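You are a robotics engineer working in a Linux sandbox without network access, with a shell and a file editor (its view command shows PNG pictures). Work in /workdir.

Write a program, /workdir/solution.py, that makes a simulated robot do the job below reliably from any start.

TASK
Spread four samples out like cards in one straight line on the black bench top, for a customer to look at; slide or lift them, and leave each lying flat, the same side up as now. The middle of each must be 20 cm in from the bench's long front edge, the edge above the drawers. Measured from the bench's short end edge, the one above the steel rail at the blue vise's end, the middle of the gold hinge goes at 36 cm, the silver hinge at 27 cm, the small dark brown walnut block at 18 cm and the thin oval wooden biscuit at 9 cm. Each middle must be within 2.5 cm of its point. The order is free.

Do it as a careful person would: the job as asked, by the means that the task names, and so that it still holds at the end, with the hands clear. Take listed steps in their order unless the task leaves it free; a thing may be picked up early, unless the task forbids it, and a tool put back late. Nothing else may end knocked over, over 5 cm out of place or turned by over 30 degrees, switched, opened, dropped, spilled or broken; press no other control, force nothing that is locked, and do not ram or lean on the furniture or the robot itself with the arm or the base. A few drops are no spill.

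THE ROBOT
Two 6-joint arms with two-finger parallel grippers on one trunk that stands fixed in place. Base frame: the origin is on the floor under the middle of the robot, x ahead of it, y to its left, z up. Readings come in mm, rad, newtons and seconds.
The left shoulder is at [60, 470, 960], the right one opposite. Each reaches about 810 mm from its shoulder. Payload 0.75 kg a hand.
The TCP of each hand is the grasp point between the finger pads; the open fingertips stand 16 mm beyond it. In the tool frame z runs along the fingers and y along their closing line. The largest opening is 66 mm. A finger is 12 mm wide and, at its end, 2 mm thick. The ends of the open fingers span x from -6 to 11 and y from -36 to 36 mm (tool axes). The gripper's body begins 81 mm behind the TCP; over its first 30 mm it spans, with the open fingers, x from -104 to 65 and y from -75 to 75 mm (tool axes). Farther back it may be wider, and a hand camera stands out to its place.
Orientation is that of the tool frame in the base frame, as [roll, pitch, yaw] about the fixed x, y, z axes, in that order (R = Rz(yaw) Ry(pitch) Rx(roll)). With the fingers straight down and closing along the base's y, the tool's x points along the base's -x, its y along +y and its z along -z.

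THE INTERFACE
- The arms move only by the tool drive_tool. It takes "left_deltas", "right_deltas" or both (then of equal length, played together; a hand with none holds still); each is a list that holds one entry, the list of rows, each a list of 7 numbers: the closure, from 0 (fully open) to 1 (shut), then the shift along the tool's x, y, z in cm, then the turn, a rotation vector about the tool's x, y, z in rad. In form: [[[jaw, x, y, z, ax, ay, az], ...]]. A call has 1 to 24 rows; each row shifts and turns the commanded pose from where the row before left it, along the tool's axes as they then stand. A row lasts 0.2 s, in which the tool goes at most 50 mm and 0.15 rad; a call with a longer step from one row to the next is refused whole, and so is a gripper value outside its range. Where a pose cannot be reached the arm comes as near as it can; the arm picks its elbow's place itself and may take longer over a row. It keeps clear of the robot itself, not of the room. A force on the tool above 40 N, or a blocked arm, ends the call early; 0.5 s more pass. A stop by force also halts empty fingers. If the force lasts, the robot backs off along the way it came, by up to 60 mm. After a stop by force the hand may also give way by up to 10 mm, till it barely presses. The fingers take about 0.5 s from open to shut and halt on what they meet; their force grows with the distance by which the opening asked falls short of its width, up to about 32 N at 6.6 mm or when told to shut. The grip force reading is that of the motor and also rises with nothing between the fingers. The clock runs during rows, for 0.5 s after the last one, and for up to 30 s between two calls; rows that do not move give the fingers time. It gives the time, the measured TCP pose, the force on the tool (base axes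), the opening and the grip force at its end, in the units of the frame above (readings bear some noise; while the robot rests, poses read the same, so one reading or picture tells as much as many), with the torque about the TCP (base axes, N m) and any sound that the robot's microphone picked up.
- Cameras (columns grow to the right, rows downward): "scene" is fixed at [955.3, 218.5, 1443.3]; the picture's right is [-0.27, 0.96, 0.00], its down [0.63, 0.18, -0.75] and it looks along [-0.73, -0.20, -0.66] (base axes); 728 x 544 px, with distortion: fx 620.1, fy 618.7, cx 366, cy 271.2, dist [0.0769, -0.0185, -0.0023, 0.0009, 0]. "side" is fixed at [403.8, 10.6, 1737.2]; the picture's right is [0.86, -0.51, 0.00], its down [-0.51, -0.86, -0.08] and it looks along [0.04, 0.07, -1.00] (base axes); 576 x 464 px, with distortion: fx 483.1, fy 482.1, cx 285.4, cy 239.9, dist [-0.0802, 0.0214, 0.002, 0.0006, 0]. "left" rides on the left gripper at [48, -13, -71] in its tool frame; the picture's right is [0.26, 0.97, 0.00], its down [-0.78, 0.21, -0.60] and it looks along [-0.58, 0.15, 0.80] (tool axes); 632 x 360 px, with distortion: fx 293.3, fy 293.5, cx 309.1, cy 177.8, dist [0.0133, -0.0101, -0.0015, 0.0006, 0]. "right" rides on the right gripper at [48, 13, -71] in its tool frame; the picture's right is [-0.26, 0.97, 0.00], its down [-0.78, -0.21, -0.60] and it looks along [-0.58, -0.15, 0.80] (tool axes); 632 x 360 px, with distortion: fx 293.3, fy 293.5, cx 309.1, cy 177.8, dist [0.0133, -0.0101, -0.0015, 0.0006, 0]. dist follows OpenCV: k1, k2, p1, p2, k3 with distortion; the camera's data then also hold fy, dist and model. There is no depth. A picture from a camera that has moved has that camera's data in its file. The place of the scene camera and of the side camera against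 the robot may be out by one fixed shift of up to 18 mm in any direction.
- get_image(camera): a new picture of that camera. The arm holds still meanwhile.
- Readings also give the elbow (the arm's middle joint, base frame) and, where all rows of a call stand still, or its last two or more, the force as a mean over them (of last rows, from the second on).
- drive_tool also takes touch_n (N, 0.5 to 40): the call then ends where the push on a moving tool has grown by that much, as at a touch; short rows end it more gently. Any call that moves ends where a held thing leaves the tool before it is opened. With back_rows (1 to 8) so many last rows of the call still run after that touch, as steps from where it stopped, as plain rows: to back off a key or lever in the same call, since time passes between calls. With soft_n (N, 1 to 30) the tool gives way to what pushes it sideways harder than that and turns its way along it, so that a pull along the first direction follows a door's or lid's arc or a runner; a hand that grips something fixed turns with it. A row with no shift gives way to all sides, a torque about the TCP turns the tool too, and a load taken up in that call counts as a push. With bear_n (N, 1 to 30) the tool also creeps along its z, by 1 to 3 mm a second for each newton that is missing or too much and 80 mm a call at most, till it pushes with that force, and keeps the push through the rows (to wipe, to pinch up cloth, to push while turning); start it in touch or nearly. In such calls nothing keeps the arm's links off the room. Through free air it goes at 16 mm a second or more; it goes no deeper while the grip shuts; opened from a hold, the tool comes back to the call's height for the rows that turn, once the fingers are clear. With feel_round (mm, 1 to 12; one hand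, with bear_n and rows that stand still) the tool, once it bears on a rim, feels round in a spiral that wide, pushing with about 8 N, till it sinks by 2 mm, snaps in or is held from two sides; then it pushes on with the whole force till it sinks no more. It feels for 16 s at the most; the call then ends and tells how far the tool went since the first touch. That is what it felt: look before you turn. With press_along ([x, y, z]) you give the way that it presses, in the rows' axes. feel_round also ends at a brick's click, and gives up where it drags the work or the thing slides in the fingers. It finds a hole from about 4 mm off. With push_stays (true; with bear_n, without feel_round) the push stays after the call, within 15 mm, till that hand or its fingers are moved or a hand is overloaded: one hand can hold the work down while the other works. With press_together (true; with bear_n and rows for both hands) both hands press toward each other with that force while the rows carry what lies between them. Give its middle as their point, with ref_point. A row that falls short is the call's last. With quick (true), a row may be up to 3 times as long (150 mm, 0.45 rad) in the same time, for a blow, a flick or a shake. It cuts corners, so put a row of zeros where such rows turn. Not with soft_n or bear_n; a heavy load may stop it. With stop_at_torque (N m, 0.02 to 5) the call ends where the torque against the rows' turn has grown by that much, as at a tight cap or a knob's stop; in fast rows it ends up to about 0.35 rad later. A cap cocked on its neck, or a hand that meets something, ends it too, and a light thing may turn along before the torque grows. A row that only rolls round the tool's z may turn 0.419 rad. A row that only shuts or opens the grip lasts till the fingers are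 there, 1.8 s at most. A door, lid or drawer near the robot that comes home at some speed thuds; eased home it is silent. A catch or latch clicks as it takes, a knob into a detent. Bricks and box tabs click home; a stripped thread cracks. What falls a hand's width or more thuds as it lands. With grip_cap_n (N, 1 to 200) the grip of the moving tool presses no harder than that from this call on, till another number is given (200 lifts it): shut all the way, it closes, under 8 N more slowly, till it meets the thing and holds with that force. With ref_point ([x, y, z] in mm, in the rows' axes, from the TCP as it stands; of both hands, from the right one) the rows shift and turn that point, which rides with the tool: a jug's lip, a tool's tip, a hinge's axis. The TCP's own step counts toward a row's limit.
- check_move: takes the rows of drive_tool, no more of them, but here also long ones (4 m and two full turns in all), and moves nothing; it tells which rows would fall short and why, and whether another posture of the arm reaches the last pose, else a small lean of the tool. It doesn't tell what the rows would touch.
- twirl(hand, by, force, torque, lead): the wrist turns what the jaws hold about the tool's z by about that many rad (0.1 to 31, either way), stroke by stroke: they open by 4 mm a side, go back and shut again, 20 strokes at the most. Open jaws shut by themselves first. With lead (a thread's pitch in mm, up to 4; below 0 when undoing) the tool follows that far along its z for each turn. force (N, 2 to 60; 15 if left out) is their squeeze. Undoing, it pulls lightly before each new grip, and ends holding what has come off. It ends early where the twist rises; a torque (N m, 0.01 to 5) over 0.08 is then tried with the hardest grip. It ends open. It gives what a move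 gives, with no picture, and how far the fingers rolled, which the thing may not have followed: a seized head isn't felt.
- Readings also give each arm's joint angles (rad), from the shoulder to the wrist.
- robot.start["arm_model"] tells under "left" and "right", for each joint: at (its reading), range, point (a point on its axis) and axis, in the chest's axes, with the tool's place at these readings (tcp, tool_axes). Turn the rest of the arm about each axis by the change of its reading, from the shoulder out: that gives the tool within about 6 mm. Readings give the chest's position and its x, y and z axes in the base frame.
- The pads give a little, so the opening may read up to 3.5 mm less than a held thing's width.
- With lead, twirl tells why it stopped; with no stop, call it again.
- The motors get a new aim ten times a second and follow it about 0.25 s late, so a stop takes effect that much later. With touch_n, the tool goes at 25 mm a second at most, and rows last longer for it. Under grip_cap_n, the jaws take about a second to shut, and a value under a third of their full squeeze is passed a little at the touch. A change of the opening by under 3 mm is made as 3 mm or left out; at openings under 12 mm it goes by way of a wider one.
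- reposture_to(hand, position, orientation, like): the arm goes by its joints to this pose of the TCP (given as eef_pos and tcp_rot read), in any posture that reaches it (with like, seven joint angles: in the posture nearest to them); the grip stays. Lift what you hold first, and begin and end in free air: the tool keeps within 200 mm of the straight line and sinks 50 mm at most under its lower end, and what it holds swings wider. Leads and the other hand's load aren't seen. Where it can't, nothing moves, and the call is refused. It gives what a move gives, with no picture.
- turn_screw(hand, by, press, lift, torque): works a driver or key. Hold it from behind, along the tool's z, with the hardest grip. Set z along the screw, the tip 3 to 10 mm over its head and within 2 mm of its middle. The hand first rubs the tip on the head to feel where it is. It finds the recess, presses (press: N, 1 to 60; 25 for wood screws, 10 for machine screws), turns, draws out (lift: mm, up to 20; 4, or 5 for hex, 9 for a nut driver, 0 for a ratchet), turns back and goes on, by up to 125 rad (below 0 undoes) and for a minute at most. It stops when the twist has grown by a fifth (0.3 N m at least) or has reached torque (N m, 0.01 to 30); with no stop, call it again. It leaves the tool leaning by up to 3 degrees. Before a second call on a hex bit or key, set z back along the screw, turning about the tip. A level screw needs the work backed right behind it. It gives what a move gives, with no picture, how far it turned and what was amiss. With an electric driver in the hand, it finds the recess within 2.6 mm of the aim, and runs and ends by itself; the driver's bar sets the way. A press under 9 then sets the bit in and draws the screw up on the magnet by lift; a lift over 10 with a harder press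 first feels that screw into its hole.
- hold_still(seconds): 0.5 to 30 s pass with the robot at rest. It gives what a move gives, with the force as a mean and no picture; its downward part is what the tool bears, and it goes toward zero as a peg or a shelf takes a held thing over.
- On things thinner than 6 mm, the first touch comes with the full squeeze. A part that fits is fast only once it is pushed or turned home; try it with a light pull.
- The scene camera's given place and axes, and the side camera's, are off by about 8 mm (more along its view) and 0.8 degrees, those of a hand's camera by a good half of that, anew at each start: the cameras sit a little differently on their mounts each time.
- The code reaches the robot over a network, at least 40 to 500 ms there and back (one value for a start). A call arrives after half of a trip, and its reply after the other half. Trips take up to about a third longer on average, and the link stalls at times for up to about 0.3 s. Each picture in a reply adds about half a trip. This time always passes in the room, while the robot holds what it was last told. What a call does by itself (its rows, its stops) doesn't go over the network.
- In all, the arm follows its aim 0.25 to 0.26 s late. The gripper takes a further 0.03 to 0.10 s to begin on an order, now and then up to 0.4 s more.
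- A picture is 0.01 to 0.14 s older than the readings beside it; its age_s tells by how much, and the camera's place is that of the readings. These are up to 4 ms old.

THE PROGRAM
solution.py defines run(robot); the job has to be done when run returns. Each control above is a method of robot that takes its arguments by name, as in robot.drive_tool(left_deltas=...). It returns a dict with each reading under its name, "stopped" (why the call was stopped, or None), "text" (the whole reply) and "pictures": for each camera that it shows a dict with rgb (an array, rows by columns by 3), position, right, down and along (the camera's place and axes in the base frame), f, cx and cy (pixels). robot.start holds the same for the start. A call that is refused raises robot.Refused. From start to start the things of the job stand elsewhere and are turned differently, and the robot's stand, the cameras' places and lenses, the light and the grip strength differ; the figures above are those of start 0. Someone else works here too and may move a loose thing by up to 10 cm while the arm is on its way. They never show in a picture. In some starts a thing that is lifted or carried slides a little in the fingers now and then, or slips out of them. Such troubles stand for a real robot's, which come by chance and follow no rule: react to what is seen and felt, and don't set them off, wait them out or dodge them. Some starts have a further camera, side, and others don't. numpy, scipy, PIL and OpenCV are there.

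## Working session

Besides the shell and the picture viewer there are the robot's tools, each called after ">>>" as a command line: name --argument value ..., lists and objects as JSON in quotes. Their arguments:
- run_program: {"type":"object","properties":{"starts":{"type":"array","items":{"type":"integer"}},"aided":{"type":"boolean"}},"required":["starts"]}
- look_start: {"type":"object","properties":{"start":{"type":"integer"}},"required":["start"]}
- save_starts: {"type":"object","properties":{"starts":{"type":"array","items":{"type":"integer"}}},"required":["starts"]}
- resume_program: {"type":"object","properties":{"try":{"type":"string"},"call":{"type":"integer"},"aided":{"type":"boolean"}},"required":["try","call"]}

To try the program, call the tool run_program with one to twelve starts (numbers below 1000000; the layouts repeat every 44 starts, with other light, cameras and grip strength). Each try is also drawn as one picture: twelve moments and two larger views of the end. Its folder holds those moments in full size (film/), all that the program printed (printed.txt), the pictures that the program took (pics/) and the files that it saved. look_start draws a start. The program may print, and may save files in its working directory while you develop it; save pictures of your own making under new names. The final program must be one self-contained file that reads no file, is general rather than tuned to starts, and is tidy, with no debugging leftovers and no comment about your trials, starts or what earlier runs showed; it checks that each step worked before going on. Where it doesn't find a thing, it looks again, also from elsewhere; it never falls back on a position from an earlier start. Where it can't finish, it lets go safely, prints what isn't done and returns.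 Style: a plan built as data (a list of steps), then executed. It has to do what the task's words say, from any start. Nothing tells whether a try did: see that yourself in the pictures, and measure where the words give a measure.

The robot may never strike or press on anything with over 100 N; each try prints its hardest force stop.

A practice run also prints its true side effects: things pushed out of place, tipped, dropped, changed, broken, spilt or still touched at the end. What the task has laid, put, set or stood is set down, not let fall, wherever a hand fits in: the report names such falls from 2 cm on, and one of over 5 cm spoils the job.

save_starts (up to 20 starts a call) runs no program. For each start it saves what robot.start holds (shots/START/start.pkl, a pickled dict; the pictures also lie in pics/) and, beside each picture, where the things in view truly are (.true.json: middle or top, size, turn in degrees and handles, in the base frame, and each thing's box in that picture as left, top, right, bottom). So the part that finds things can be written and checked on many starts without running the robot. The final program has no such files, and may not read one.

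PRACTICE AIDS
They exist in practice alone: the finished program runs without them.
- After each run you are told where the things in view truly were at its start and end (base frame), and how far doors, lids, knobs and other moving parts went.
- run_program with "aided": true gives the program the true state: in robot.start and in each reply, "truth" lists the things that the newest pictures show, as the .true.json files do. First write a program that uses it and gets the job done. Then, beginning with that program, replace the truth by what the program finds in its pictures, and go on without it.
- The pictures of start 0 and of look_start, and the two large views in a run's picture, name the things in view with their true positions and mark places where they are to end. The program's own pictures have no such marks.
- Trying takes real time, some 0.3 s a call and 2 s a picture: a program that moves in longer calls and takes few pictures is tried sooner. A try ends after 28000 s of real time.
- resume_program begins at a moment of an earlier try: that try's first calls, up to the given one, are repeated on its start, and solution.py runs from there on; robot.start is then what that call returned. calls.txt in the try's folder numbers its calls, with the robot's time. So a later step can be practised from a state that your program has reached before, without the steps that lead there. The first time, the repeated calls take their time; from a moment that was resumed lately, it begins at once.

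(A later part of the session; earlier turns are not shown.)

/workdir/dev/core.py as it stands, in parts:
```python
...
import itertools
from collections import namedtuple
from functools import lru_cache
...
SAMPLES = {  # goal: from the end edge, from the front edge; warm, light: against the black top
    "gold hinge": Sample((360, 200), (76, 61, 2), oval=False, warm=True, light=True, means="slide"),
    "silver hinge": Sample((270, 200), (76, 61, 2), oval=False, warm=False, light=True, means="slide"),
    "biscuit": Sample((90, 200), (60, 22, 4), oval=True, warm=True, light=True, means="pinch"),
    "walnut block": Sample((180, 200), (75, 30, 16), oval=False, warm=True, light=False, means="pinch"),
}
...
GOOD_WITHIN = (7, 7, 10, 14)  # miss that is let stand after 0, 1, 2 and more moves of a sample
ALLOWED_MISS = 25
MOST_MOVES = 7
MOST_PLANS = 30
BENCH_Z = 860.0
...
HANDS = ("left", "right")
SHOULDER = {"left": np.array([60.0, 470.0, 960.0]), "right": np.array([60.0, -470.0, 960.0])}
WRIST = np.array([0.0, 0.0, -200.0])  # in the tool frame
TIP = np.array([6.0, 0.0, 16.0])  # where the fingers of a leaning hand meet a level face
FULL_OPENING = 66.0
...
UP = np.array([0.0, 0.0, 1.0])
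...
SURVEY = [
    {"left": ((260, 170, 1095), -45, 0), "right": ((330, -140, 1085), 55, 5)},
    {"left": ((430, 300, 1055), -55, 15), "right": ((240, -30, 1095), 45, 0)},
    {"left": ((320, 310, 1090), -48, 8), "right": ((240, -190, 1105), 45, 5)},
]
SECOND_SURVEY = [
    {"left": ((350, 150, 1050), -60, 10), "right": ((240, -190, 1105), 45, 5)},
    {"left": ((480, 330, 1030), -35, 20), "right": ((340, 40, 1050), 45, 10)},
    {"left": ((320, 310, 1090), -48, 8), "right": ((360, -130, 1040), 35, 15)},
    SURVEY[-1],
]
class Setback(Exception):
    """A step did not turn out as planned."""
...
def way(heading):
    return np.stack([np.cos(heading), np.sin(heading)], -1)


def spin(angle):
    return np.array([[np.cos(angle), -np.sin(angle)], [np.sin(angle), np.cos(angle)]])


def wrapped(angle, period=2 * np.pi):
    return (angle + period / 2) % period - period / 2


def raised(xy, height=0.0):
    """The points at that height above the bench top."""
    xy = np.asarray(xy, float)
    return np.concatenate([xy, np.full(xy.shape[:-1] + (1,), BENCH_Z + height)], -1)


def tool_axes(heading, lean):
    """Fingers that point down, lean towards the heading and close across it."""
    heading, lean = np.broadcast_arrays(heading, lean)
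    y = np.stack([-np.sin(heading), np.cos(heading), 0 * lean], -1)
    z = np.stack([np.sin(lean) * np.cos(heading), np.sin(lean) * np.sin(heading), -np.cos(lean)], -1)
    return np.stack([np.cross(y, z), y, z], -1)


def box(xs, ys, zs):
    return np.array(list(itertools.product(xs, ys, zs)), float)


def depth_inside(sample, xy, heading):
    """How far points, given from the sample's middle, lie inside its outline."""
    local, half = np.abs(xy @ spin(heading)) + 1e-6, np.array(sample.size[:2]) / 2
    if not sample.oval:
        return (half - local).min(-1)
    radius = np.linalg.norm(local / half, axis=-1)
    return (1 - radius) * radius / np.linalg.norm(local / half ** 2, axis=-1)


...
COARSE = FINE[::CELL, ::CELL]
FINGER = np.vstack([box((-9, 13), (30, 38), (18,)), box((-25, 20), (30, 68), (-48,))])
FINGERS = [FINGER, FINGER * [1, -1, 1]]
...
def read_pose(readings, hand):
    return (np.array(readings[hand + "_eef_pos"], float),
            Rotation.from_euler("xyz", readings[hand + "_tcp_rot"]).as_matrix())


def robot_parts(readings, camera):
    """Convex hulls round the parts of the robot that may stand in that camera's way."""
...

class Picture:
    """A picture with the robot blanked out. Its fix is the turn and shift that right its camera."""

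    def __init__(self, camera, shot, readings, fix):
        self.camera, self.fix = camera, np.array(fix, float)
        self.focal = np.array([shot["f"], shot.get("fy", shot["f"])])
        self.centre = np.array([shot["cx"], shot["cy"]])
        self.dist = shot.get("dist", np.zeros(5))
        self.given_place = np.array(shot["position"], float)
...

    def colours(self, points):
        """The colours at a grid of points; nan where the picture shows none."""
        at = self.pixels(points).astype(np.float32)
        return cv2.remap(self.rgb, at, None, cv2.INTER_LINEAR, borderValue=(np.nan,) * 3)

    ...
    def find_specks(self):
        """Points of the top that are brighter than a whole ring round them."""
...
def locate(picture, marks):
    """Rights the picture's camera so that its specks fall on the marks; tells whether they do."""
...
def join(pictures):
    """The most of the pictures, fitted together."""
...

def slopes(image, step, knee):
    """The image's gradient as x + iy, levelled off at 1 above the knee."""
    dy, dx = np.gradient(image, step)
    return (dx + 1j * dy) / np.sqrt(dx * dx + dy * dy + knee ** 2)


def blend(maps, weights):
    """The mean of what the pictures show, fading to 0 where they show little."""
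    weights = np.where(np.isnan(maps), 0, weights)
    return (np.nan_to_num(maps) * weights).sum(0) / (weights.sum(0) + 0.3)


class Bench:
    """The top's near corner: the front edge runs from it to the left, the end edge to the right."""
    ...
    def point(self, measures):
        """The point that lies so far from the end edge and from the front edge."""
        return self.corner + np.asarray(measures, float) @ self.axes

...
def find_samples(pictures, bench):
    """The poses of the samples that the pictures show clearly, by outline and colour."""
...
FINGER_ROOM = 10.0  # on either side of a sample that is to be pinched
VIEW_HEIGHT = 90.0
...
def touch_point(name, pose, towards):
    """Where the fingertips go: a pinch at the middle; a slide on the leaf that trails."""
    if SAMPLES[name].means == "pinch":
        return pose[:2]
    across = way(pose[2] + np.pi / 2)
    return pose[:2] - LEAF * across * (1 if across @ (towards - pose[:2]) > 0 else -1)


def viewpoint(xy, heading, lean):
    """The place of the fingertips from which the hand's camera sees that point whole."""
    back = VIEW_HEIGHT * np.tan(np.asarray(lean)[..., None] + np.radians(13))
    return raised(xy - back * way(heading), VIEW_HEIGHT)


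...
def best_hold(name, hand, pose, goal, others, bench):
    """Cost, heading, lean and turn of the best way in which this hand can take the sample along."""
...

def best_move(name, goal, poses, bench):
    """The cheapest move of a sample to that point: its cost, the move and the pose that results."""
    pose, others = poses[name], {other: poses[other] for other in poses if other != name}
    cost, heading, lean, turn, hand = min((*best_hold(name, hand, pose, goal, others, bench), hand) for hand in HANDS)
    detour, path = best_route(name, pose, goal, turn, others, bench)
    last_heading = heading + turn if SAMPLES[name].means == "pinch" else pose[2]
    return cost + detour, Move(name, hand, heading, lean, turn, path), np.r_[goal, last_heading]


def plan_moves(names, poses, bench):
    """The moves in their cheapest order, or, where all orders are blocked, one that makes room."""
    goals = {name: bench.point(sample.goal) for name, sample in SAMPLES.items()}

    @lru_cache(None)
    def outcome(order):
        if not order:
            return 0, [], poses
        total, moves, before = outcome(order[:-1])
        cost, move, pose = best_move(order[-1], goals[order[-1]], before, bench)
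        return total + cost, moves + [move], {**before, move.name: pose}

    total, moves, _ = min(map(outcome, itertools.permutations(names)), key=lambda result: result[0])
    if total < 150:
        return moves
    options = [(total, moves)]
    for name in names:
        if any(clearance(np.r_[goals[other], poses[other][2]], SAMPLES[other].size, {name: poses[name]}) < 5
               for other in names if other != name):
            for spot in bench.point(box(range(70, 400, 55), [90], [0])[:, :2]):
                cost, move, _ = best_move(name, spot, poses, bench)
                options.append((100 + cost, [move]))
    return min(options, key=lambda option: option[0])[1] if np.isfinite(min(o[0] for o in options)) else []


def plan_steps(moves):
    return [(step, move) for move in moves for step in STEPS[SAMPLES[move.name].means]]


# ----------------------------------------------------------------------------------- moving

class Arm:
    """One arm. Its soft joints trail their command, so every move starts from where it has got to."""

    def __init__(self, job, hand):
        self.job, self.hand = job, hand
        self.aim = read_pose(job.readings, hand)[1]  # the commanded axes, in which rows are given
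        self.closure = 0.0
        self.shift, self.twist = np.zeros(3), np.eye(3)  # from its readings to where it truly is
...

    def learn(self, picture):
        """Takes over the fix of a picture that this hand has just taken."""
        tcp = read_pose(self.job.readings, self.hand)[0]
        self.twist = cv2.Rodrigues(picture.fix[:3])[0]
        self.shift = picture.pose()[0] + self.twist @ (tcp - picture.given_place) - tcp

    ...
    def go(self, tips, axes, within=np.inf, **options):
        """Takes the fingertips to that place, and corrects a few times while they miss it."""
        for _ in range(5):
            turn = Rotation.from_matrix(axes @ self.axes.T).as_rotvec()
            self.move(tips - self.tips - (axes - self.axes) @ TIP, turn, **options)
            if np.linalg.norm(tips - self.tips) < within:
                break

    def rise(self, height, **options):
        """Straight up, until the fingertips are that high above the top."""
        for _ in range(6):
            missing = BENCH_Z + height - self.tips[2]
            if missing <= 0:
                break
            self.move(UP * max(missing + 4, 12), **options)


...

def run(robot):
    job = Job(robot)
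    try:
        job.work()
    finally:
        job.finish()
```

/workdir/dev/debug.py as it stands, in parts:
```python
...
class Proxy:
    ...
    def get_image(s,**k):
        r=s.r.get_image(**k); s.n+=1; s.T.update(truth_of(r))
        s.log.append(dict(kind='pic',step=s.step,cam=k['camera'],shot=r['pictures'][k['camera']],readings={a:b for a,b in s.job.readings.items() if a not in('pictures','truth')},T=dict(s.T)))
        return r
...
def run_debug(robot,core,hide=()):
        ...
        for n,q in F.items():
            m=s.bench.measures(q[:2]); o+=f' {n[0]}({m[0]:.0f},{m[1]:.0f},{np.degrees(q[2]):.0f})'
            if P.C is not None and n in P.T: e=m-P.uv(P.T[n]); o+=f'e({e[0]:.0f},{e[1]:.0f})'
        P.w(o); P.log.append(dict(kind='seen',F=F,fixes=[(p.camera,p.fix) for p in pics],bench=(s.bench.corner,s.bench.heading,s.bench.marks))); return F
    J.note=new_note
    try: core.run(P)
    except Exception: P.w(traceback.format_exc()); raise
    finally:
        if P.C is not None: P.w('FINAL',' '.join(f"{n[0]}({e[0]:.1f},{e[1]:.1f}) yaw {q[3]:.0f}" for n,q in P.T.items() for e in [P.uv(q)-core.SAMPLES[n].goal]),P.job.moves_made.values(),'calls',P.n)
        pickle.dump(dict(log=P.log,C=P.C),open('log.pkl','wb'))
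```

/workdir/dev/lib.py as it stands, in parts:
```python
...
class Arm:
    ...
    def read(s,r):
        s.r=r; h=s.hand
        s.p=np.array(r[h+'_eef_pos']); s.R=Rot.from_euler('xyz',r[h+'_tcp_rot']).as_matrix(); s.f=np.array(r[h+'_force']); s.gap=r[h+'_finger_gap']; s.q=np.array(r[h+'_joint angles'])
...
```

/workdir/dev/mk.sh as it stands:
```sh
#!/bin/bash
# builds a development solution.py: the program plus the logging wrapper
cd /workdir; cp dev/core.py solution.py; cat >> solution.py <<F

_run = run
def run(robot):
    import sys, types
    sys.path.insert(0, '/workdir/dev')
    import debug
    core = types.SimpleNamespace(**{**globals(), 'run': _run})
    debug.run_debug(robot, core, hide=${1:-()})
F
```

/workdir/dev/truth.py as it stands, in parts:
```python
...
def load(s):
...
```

```bash
cd /workdir; python - <<'E'
import re
s=open('dev/core.py').read()
def rep(a,b,cnt=1):
    global s
    assert s.count(a)>=1,a
    s=s.replace(a,b) if cnt==0 else s.replace(a,b,cnt)
def between(a,b,new):
    global s
    i=s.index(a); j=s.index(b,i); s=s[:i]+new+s[j:]
rep('TIP = np.array([6.0, 0.0, 16.0])','TIP = np.array([10.0, 0.0, 15.0])')
rep('FINGER = np.vstack([box((-9, 13), (30, 38), (18,)), box((-25, 20), (30, 68), (-48,))])',
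    'FINGERTIP = np.array([[-4, 33, -3], [-2, 33, 15], [10, 32.3, 15], [13.6, 39.5, -3]])  # outline, when open\nFINGER = np.vstack([box((-4, 12), (31, 37), (17,)), box((-20, 24), (31, 66), (-48,))])')
between('class Picture:','    def colours(self','''class Camera:
    """A camera at one moment. Its fix is the turn and shift from its given pose to its true one."""

    def __init__(self, shot, offset=(0, 0, 0)):
        self.focal = np.array([shot["f"], shot.get("fy", shot["f"])])
        self.centre = np.array([shot["cx"], shot["cy"]])
        self.dist = shot.get("dist", np.zeros(5))
        self.given_place = np.add(shot["position"], offset)
        self.given_axes = Rotation.from_matrix(np.c_[shot["right"], shot["down"], shot["along"]]).as_matrix()
        self.fix = np.zeros(6)

    def pose(self, fix=None):
        fix = self.fix if fix is None else fix
        return self.given_place + fix[3:], cv2.Rodrigues(fix[:3])[0] @ self.given_axes

    def rays(self, points):
        place, axes = self.pose()
        seen = (points - place) @ axes
        return seen / np.maximum(seen[..., 2:], 1e-3)

    def pixels(self, points):
        x, y, _ = np.moveaxis(np.clip(self.rays(points), -1.5, 1.5), -1, 0)
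        k1, k2, p1, p2, k3 = self.dist
        r2 = x * x + y * y
        radial = 1 + r2 * (k1 + r2 * (k2 + r2 * k3))
        bent = [x * radial + 2 * p1 * x * y + p2 * (r2 + 2 * x * x),
                y * radial + 2 * p2 * x * y + p1 * (r2 + 2 * y * y)]
        return (np.stack(bent, -1) * self.focal + self.centre).astype(np.float32)


def mount_error(exposures):
    """How far a hand's camera sits off its given place (tool axes), from the dark fingertips it sees."""
    hand, shot, readings = exposures[0]
    camera, (tcp, axes) = Camera(shot), read_pose(readings, hand)
    brightest = np.max([shot["rgb"].mean(2) for _, shot, _ in exposures], 0)
    field = slopes(np.log(cv2.GaussianBlur(brightest, (0, 0), 1.5) + 10), 1, 0.05)
    field = np.dstack([field.real, field.imag])
    outline = np.vstack([np.linspace(a, b, 10, endpoint=False) for a, b in zip(FINGERTIP, FINGERTIP[1:])])
    error = np.zeros(3)
    for span in (np.arange(-18, 19, 1.5), np.arange(-1.5, 1.6, 0.5)):
        trials = error + box(span, span, span)
        scores = -(trials ** 2).sum(1) / 2000
        for side in (1, -1):
            at = camera.pixels((outline * [1, side, 1] - trials[:, None]) @ axes.T + tcp)
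            along = np.gradient(at @ [1, 1j], axis=1)
            across = (cv2.remap(field, at, None, cv2.INTER_LINEAR) @ [1, 1j]) * np.abs(along) / along
            scores -= side * across.imag.mean(1)
        error = trials[scores.argmax()]
    return error if scores.max() > 0.8 else np.zeros(3)


class Picture(Camera):
    """A picture with the robot blanked out, and the specks that it shows."""

    def __init__(self, exposure, mount, fix):
        self.camera, shot, readings = exposure
        on_hand = self.camera in HANDS
        super().__init__(shot, read_pose(readings, self.camera)[1] @ mount if on_hand else mount)
        self.doubt = np.repeat([0.05, 5.0] if on_hand else [0.01, 9.0], 3)
        hidden = np.zeros(shot["rgb"].shape[:2], np.uint8)
        for part in robot_parts(readings, self.camera):
            if ((part - self.given_place) @ self.given_axes[:, 2]).min() > 5:
                cv2.fillConvexPoly(hidden, cv2.convexHull(self.pixels(part).astype(np.int32)), 1)
        self.rgb = np.where(hidden[..., None], np.nan, shot["rgb"]).astype(np.float32)
        self.fix = fix
        self.speck_rays = self.rays(raised(self.find_specks()))

''')
rep('''        at = self.pixels(points).astype(np.float32)
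        return cv2.remap(self.rgb, at, None, cv2.INTER_LINEAR, borderValue=(np.nan,) * 3)''','''        return cv2.remap(self.rgb, self.pixels(points), None, cv2.INTER_LINEAR, borderValue=(np.nan,) * 3)''')
between('def slopes(','def blend(','')
rep('def depth_inside(','''def slopes(image, step, knee):
    """The image's gradient as x + iy, levelled off at 1 above the knee."""
    dy, dx = np.gradient(image, step)
    return (dx + 1j * dy) * (dx * dx + dy * dy + knee ** 2) ** -0.5


def depth_inside(''')
rep('''def best_move(name, goal, poses, bench):''','''def best_move(name, goal, poses, bench, failures):''')
rep('''    cost, heading, lean, turn, hand = min((*best_hold(name, hand, pose, goal, others, bench), hand) for hand in HANDS)
''','''    holds = {hand: best_hold(name, hand, pose, goal, others, bench) for hand in HANDS}
    hand = min(HANDS, key=lambda h: holds[h][0] + 8 * failures[name, h])
    cost, heading, lean, turn = holds[hand]
''')
rep('def plan_moves(names, poses, bench):','def plan_moves(names, poses, bench, failures):')
rep('before, bench)','before, bench, failures)'); rep('best_move(name, spot, poses, bench)','best_move(name, spot, poses, bench, failures)')
rep('from collections import namedtuple','from collections import Counter, namedtuple')
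between('    def rise(self','def run(robot)','''    def swung(self, tips, axes, rise):
        """The pose that lies so much higher by a turn of the shoulder joint alone."""
        outward = (tips + axes @ (WRIST - TIP) - SHOULDER[self.hand]) * [1, 1, 0]
        turn = Rotation.from_rotvec(np.cross(outward, UP) * rise / (outward @ (tips - SHOULDER[self.hand])))
        return SHOULDER[self.hand] + turn.apply(tips - SHOULDER[self.hand]), turn.as_matrix() @ axes

    def swing(self, rise, stride):
        """Up or down by the shoulder alone, so that the play of the other joints shifts nothing."""
        self.go(*self.swung(self.tips, self.axes, rise), stride=stride)

    def rise(self, height, stride=15):
        """Up, until the fingertips are that high above the top."""
        for _ in range(6):
            missing = BENCH_Z + height - self.tips[2]
            if missing > 0:
                self.swing(max(missing + 3, 10), stride)

    def land(self, height):
        """Down to a face at about that height, and on until it bears. Returns where it met the face."""
        for _ in range(3):
            spare = self.tips[2] - BENCH_Z - height
            if spare > 3:
                self.swing(-spare, stride=6)
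        met = self.tips
        for _ in range(3):
            before = self.tips[2]
            self.move(rests=8, bear=PRESS)
            if before - self.tips[2] < 2.5:
                return met
            met = self.tips
        raise Setback(f"the {self.hand} hand met nothing on its way down")


# ------------------------------------------------------------------------------------ the work

class Job:
    def __init__(self, robot):
        self.robot, self.readings = robot, robot.start
        self.arms = {hand: Arm(self, hand) for hand in HANDS}
        self.cameras = [*HANDS, *(name for name in ("scene", "side") if name in robot.start["pictures"])]
        self.mounts = {camera: np.zeros(3) for camera in self.cameras}
        self.fixes = {camera: np.zeros(6) for camera in self.cameras}
        self.bench = None
        self.poses = {}
        self.moves_made, self.failures = Counter(), Counter()
        self.resting = set()
        self.offset = np.zeros(2)  # from the fingertips to the middle of the sample that they move
        self.floor = 0.0  # the height at which the fingertips last came to bear

    # Looking

    def expose(self, cameras):
        return [(camera, self.robot.get_image(camera=camera)["pictures"][camera], self.readings)
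                for camera in cameras]

    def develop(self, exposures):
        """The pictures that fit the bench's marks. The first lot is used to find the bench."""
        if self.bench is None:
            for hand in HANDS:
                self.mounts[hand] = mount_error([exposure for exposure in exposures if exposure[0] == hand])
        pictures = [Picture(exposure, self.mounts[exposure[0]], self.fixes[exposure[0]]) for exposure in exposures]
        if self.bench is None:
            fitting = join(pictures)
            self.bench = Bench(fitting)
        else:
            fitting = [picture for picture in pictures if locate(picture, self.bench.marks)]
        for picture, (camera, _, readings) in zip(pictures, exposures):
            if picture in fitting:
                self.fixes[camera] = picture.fix
                if camera in HANDS:
                    self.arms[camera].learn(picture, readings)
        return fitting

    def note(self, pictures):
        """Updates the samples' poses from the pictures, and returns those that they show."""
        found = find_samples(pictures, self.bench) if pictures else {}
        self.poses.update(found)
        return found

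    def post(self, hand, station):
        tips, heading, lean = station[hand]
        self.arms[hand].rise(VIEW_HEIGHT - 20)
        self.arms[hand].go(np.array(tips, float), tool_axes(*np.radians([heading, lean])), opening=FULL_OPENING)

    def rest(self, hands):
        for hand in hands:
            if hand not in self.resting:
                self.post(hand, SURVEY[-1])
                self.resting.add(hand)

    def survey(self):
        """Looks at the whole work area from several sides, and from others if a sample is missing."""
        for stations in (SURVEY, SECOND_SURVEY):
            exposures = []
            self.resting.clear()
            for station in stations:
                for hand in sorted(HANDS, key=lambda h: -abs(station[h][0][1])):
                    self.post(hand, station)
                exposures += self.expose(self.cameras if station is stations[-1] else HANDS)
            self.resting.update(HANDS)
            pictures = self.develop(exposures)
            self.poses.clear()
            if len(self.note(pictures)) == len(SAMPLES):
                break

    def miss(self, name):
        return np.linalg.norm(self.poses[name][:2] - self.bench.point(SAMPLES[name].goal))

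    def misplaced(self):
        return [name for name in self.poses
                if self.miss(name) > GOOD_WITHIN[min(self.moves_made[name], len(GOOD_WITHIN) - 1)]]

    def glance(self, move, expected):
        """Looks with every camera as it stands; the moved sample must show, and all lie as expected."""
        self.poses.pop(move.name)
        found = self.note(self.develop(self.expose(self.cameras)))
        if move.name not in found:
            raise Setback(f"the {move.name} is not to be seen")
        for name, pose in found.items():
            if name not in expected:
                raise Setback(f"the {name} has turned up")
            off = np.linalg.norm(pose[:2] - expected[name][:2])
            if off > 8 or name == move.name and abs(wrapped(pose[2] - expected[name][2], np.pi)) > 0.3:
                raise Setback(f"the {name} does not lie as expected ({off:.0f} mm off)")

    def stand_off(self, arm, xy, heading, lean):
        arm.rise(VIEW_HEIGHT / 2)
        arm.go(viewpoint(xy, heading, lean), tool_axes(heading, lean), within=25, opening=FULL_OPENING)

    # The steps of a move

    def view(self, move):
        self.rest(hand for hand in HANDS if hand != move.hand)
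        self.resting.discard(move.hand)
        self.stand_off(self.arms[move.hand], self.poses[move.name][:2], move.heading, move.lean)

    def confirm(self, move):
        self.glance(move, dict(self.poses))

    def touch_down(self, move):
        arm, sample, pose = self.arms[move.hand], SAMPLES[move.name], self.poses[move.name]
        pinch = sample.means == "pinch"
        height = 0 if pinch else sample.size[2]
        tips, axes = arm.swung(raised(touch_point(move.name, pose, move.path[-1]), height),
                               tool_axes(move.heading, move.lean), sample.size[2] + HOVER)
        self.moves_made[move.name] += 1
        arm.go(0.3 * arm.tips + 0.7 * tips, axes, opening=sample.size[1] + 2 * FINGER_ROOM if pinch else 0, rests=2)
        arm.go(tips, axes, within=5, stride=15)
        self.offset = pose[:2] - arm.land(height)[:2]
        self.floor = arm.tips[2] - BENCH_Z
        if abs(self.floor - height) > 9:
            raise Setback(f"the fingers did not come down as planned at the {move.name}")

    def drag(self, move):
        arm = self.arms[move.hand]
        for corner in move.path:
            arm.move(np.r_[corner - self.offset - arm.tips[:2], 0], stride=10, bear=PRESS)
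        for _ in range(3):
            short = move.path[-1] - self.offset - arm.tips[:2]
            if np.linalg.norm(short) > 2:
                arm.move(np.r_[short, 0], stride=5, bear=PRESS)

    def grip(self, move):
        arm, along = self.arms[move.hand], way(move.heading)
        arm.move(opening=0, rests=6, grip_cap_n=SQUEEZE)
        self.offset = along * (along @ (self.poses[move.name][:2] - arm.tips[:2]))
        self.feel_hold(move)

    def feel_hold(self, move):
        if not -6 < self.arms[move.hand].opening - SAMPLES[move.name].size[1] < 5:
            raise Setback(f"the fingers do not hold the {move.name}")

    def carry(self, move):
        arm = self.arms[move.hand]
        arm.rise(self.floor + 4, stride=8)
        corners = np.array([arm.tips[:2] + self.offset, *move.path])
        lengths = np.r_[0, np.linalg.norm(np.diff(corners, axis=0), axis=1).cumsum()]
        for share in np.linspace(0, 1, 3 + int(max(lengths[-1] / 30, abs(move.turn) / 0.25)))[1:]:
            self.feel_hold(move)
            middle = [np.interp(share * lengths[-1], lengths, column) for column in corners.T]
            arm.go(*arm.swung(raised(middle - spin(share * move.turn) @ self.offset, self.floor),
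                              tool_axes(move.heading + share * move.turn, move.lean), CARRY_HEIGHT), stride=12)
        self.feel_hold(move)

    def set_down(self, move):
        arm = self.arms[move.hand]
        arm.land(self.floor)
        arm.move(opening=SAMPLES[move.name].size[1] + 2 * FINGER_ROOM, rests=3)

    def withdraw(self, move):
        self.stand_off(self.arms[move.hand], move.path[-1], move.heading + move.turn, move.lean)

    def check(self, move):
        pose = self.poses[move.name]
        heading = move.heading + move.turn if SAMPLES[move.name].means == "pinch" else pose[2]
        self.glance(move, {**self.poses, move.name: np.r_[move.path[-1], heading]})

    # The whole

    def let_go(self):
        """Sets down whatever a hand may hold and stands off. Tells whether a hand was down."""
        low = [arm for arm in self.arms.values() if arm.tips[2] < BENCH_Z + VIEW_HEIGHT / 2]
        for arm in low:
            if arm.closure == 1 and arm.opening > 8:
                arm.move(rests=16, bear=PRESS)
                arm.move(opening=arm.opening + 2 * FINGER_ROOM, rests=3)
            fingers = arm.axes[:, 2]
            self.stand_off(arm, arm.tips[:2], np.arctan2(fingers[1], fingers[0]), np.arccos(-fingers[2]))
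        return bool(low)

    def perform(self, steps):
        for step, move in steps:
            try:
                getattr(self, step)(move)
            except Setback:
                self.failures[move.name, move.hand] += step not in ("confirm", "check")
                raise

    def work(self):
        surveyed = False
        for _ in range(MOST_PLANS):
            try:
                if self.let_go():
                    self.note(self.develop(self.expose(self.cameras)))
                names = [name for name in self.misplaced() if self.moves_made[name] < MOST_MOVES]
                if not surveyed and (not names or len(self.poses) < len(SAMPLES)):
                    self.survey()
                    surveyed = True
                    continue
                steps = plan_steps(plan_moves(names, self.poses, self.bench, self.failures))
                if not steps:
                    break
                surveyed = False
                self.perform(steps)
            except Setback as setback:
                print(f"{setback}; planning anew")

    def finish(self):
        for _ in range(3):
            try:
                self.let_go()
                self.rest(HANDS)
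                break
            except Setback as setback:
                print(setback)
        for name in SAMPLES:
            if name not in self.poses:
                print(f"NOT DONE: the {name} was not found")
            else:
                verdict = "done" if self.miss(name) < ALLOWED_MISS else "NOT DONE"
                print(f"{verdict}: the {name} lies {self.miss(name):.0f} mm from its point")


''')
rep('''    def learn(self, picture):
        """Takes over the fix of a picture that this hand has just taken."""
        tcp = read_pose(self.job.readings, self.hand)[0]''','''    def learn(self, picture, readings):
        """Takes over the fix of a picture that this hand took at those readings."""
        tcp = read_pose(readings, self.hand)[0]''')
rep('''# ----------------------------------------------------------------------------------- moving

''','''# ----------------------------------------------------------------------------------- moving

PRESS = 4.0  # N, of the fingertips on a hinge or on the top
SQUEEZE = 18.0  # N
HOVER = 16.0
CARRY_HEIGHT = 11.0


''')
open('dev/core.py','w').write(s)
d=open('dev/debug.py').read()
d=d.replace("P.job.moves_made.values(),'calls',P.n","list(P.job.moves_made.values()),'calls',P.n,'mounts',P.job.mounts['left'],P.job.mounts['right']")
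open('dev/debug.py','w').write(d)
E
cat > dev/t5.py <<'E'
import sys,pickle,glob; sys.path.insert(0,'/workdir/dev')
from core import *
rows=[];A=[]
for f in sorted(glob.glob('/workdir/runs/007_start*')):
    log=pickle.load(open(f+'/log.pkl','rb')); row=[]
    for cam in ('left','right'):
        X=[(cam,e['r']['pictures'][cam],e['readings']) for e in log if e.get('cam')==cam][:3]
        m=mount_error(X); A.append(m); tcp,R=read_pose(X[0][2],cam); c=Camera(X[0][1],R@m)
        im=np.max([x[1]['rgb'] for x in X],0)[:,:,::-1]; im=(255*(im/255.)**.6).astype(np.uint8)
        for sg in (1,-1):
            px=c.pixels(FINGERTIP*[1,sg,1]@R.T+tcp); q=px[1:3].mean(0).astype(int)
            crop=cv2.resize(im[q[1]-40:q[1]+60,q[0]-50:q[0]+50],None,fx=1.5,fy=1.5,interpolation=cv2.INTER_CUBIC)
            cv2.polylines(crop,[((px-q+[50,40])*1.5).astype(np.int32)],False,(0,255,0)); row.append(crop)
    rows.append(np.hstack(row))
print(np.array(A).reshape(-1,6),np.mean(A,0),np.std(A,0))
cv2.imwrite('/workdir/dev/m1.png',np.hstack([np.vstack(rows[i:i+4]) for i in (0,4,8)]))
E
python dev/t5.py; dev/mk.sh
```

```text
[[ 0.5 -5.5  3.   1.   3.   2. ]
 [-1.5  4.5  6.5 -2.5 -3.5  2. ]
 [-3.  -2.5  4.   3.  -2.5 -5.5]
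 [-5.5  0.   5.5  2.5 -6.5 -1. ]
 [ 1.   0.5  1.5 -2.5 -1.  13. ]
 [ 1.  -1.  -6.  -9.  -2.5  6.5]
 [-2.5  0.5  1.  -4.5  3.   5.5]
 [ 2.   5.   1.  -4.   4.   7.5]
 [-8.5  3.5  0.  -7.5 -0.5 14.5]
 [ 2.   3.   0.   4.  -0.5  3. ]
 [-1.   2.   1.5 -3.   0.5  6.5]
 [-3.   3.   5.   6.  -1.   2. ]] [-1.45833333  0.22916667  3.29166667] [3.83220092 3.02757868 4.59827111]
```

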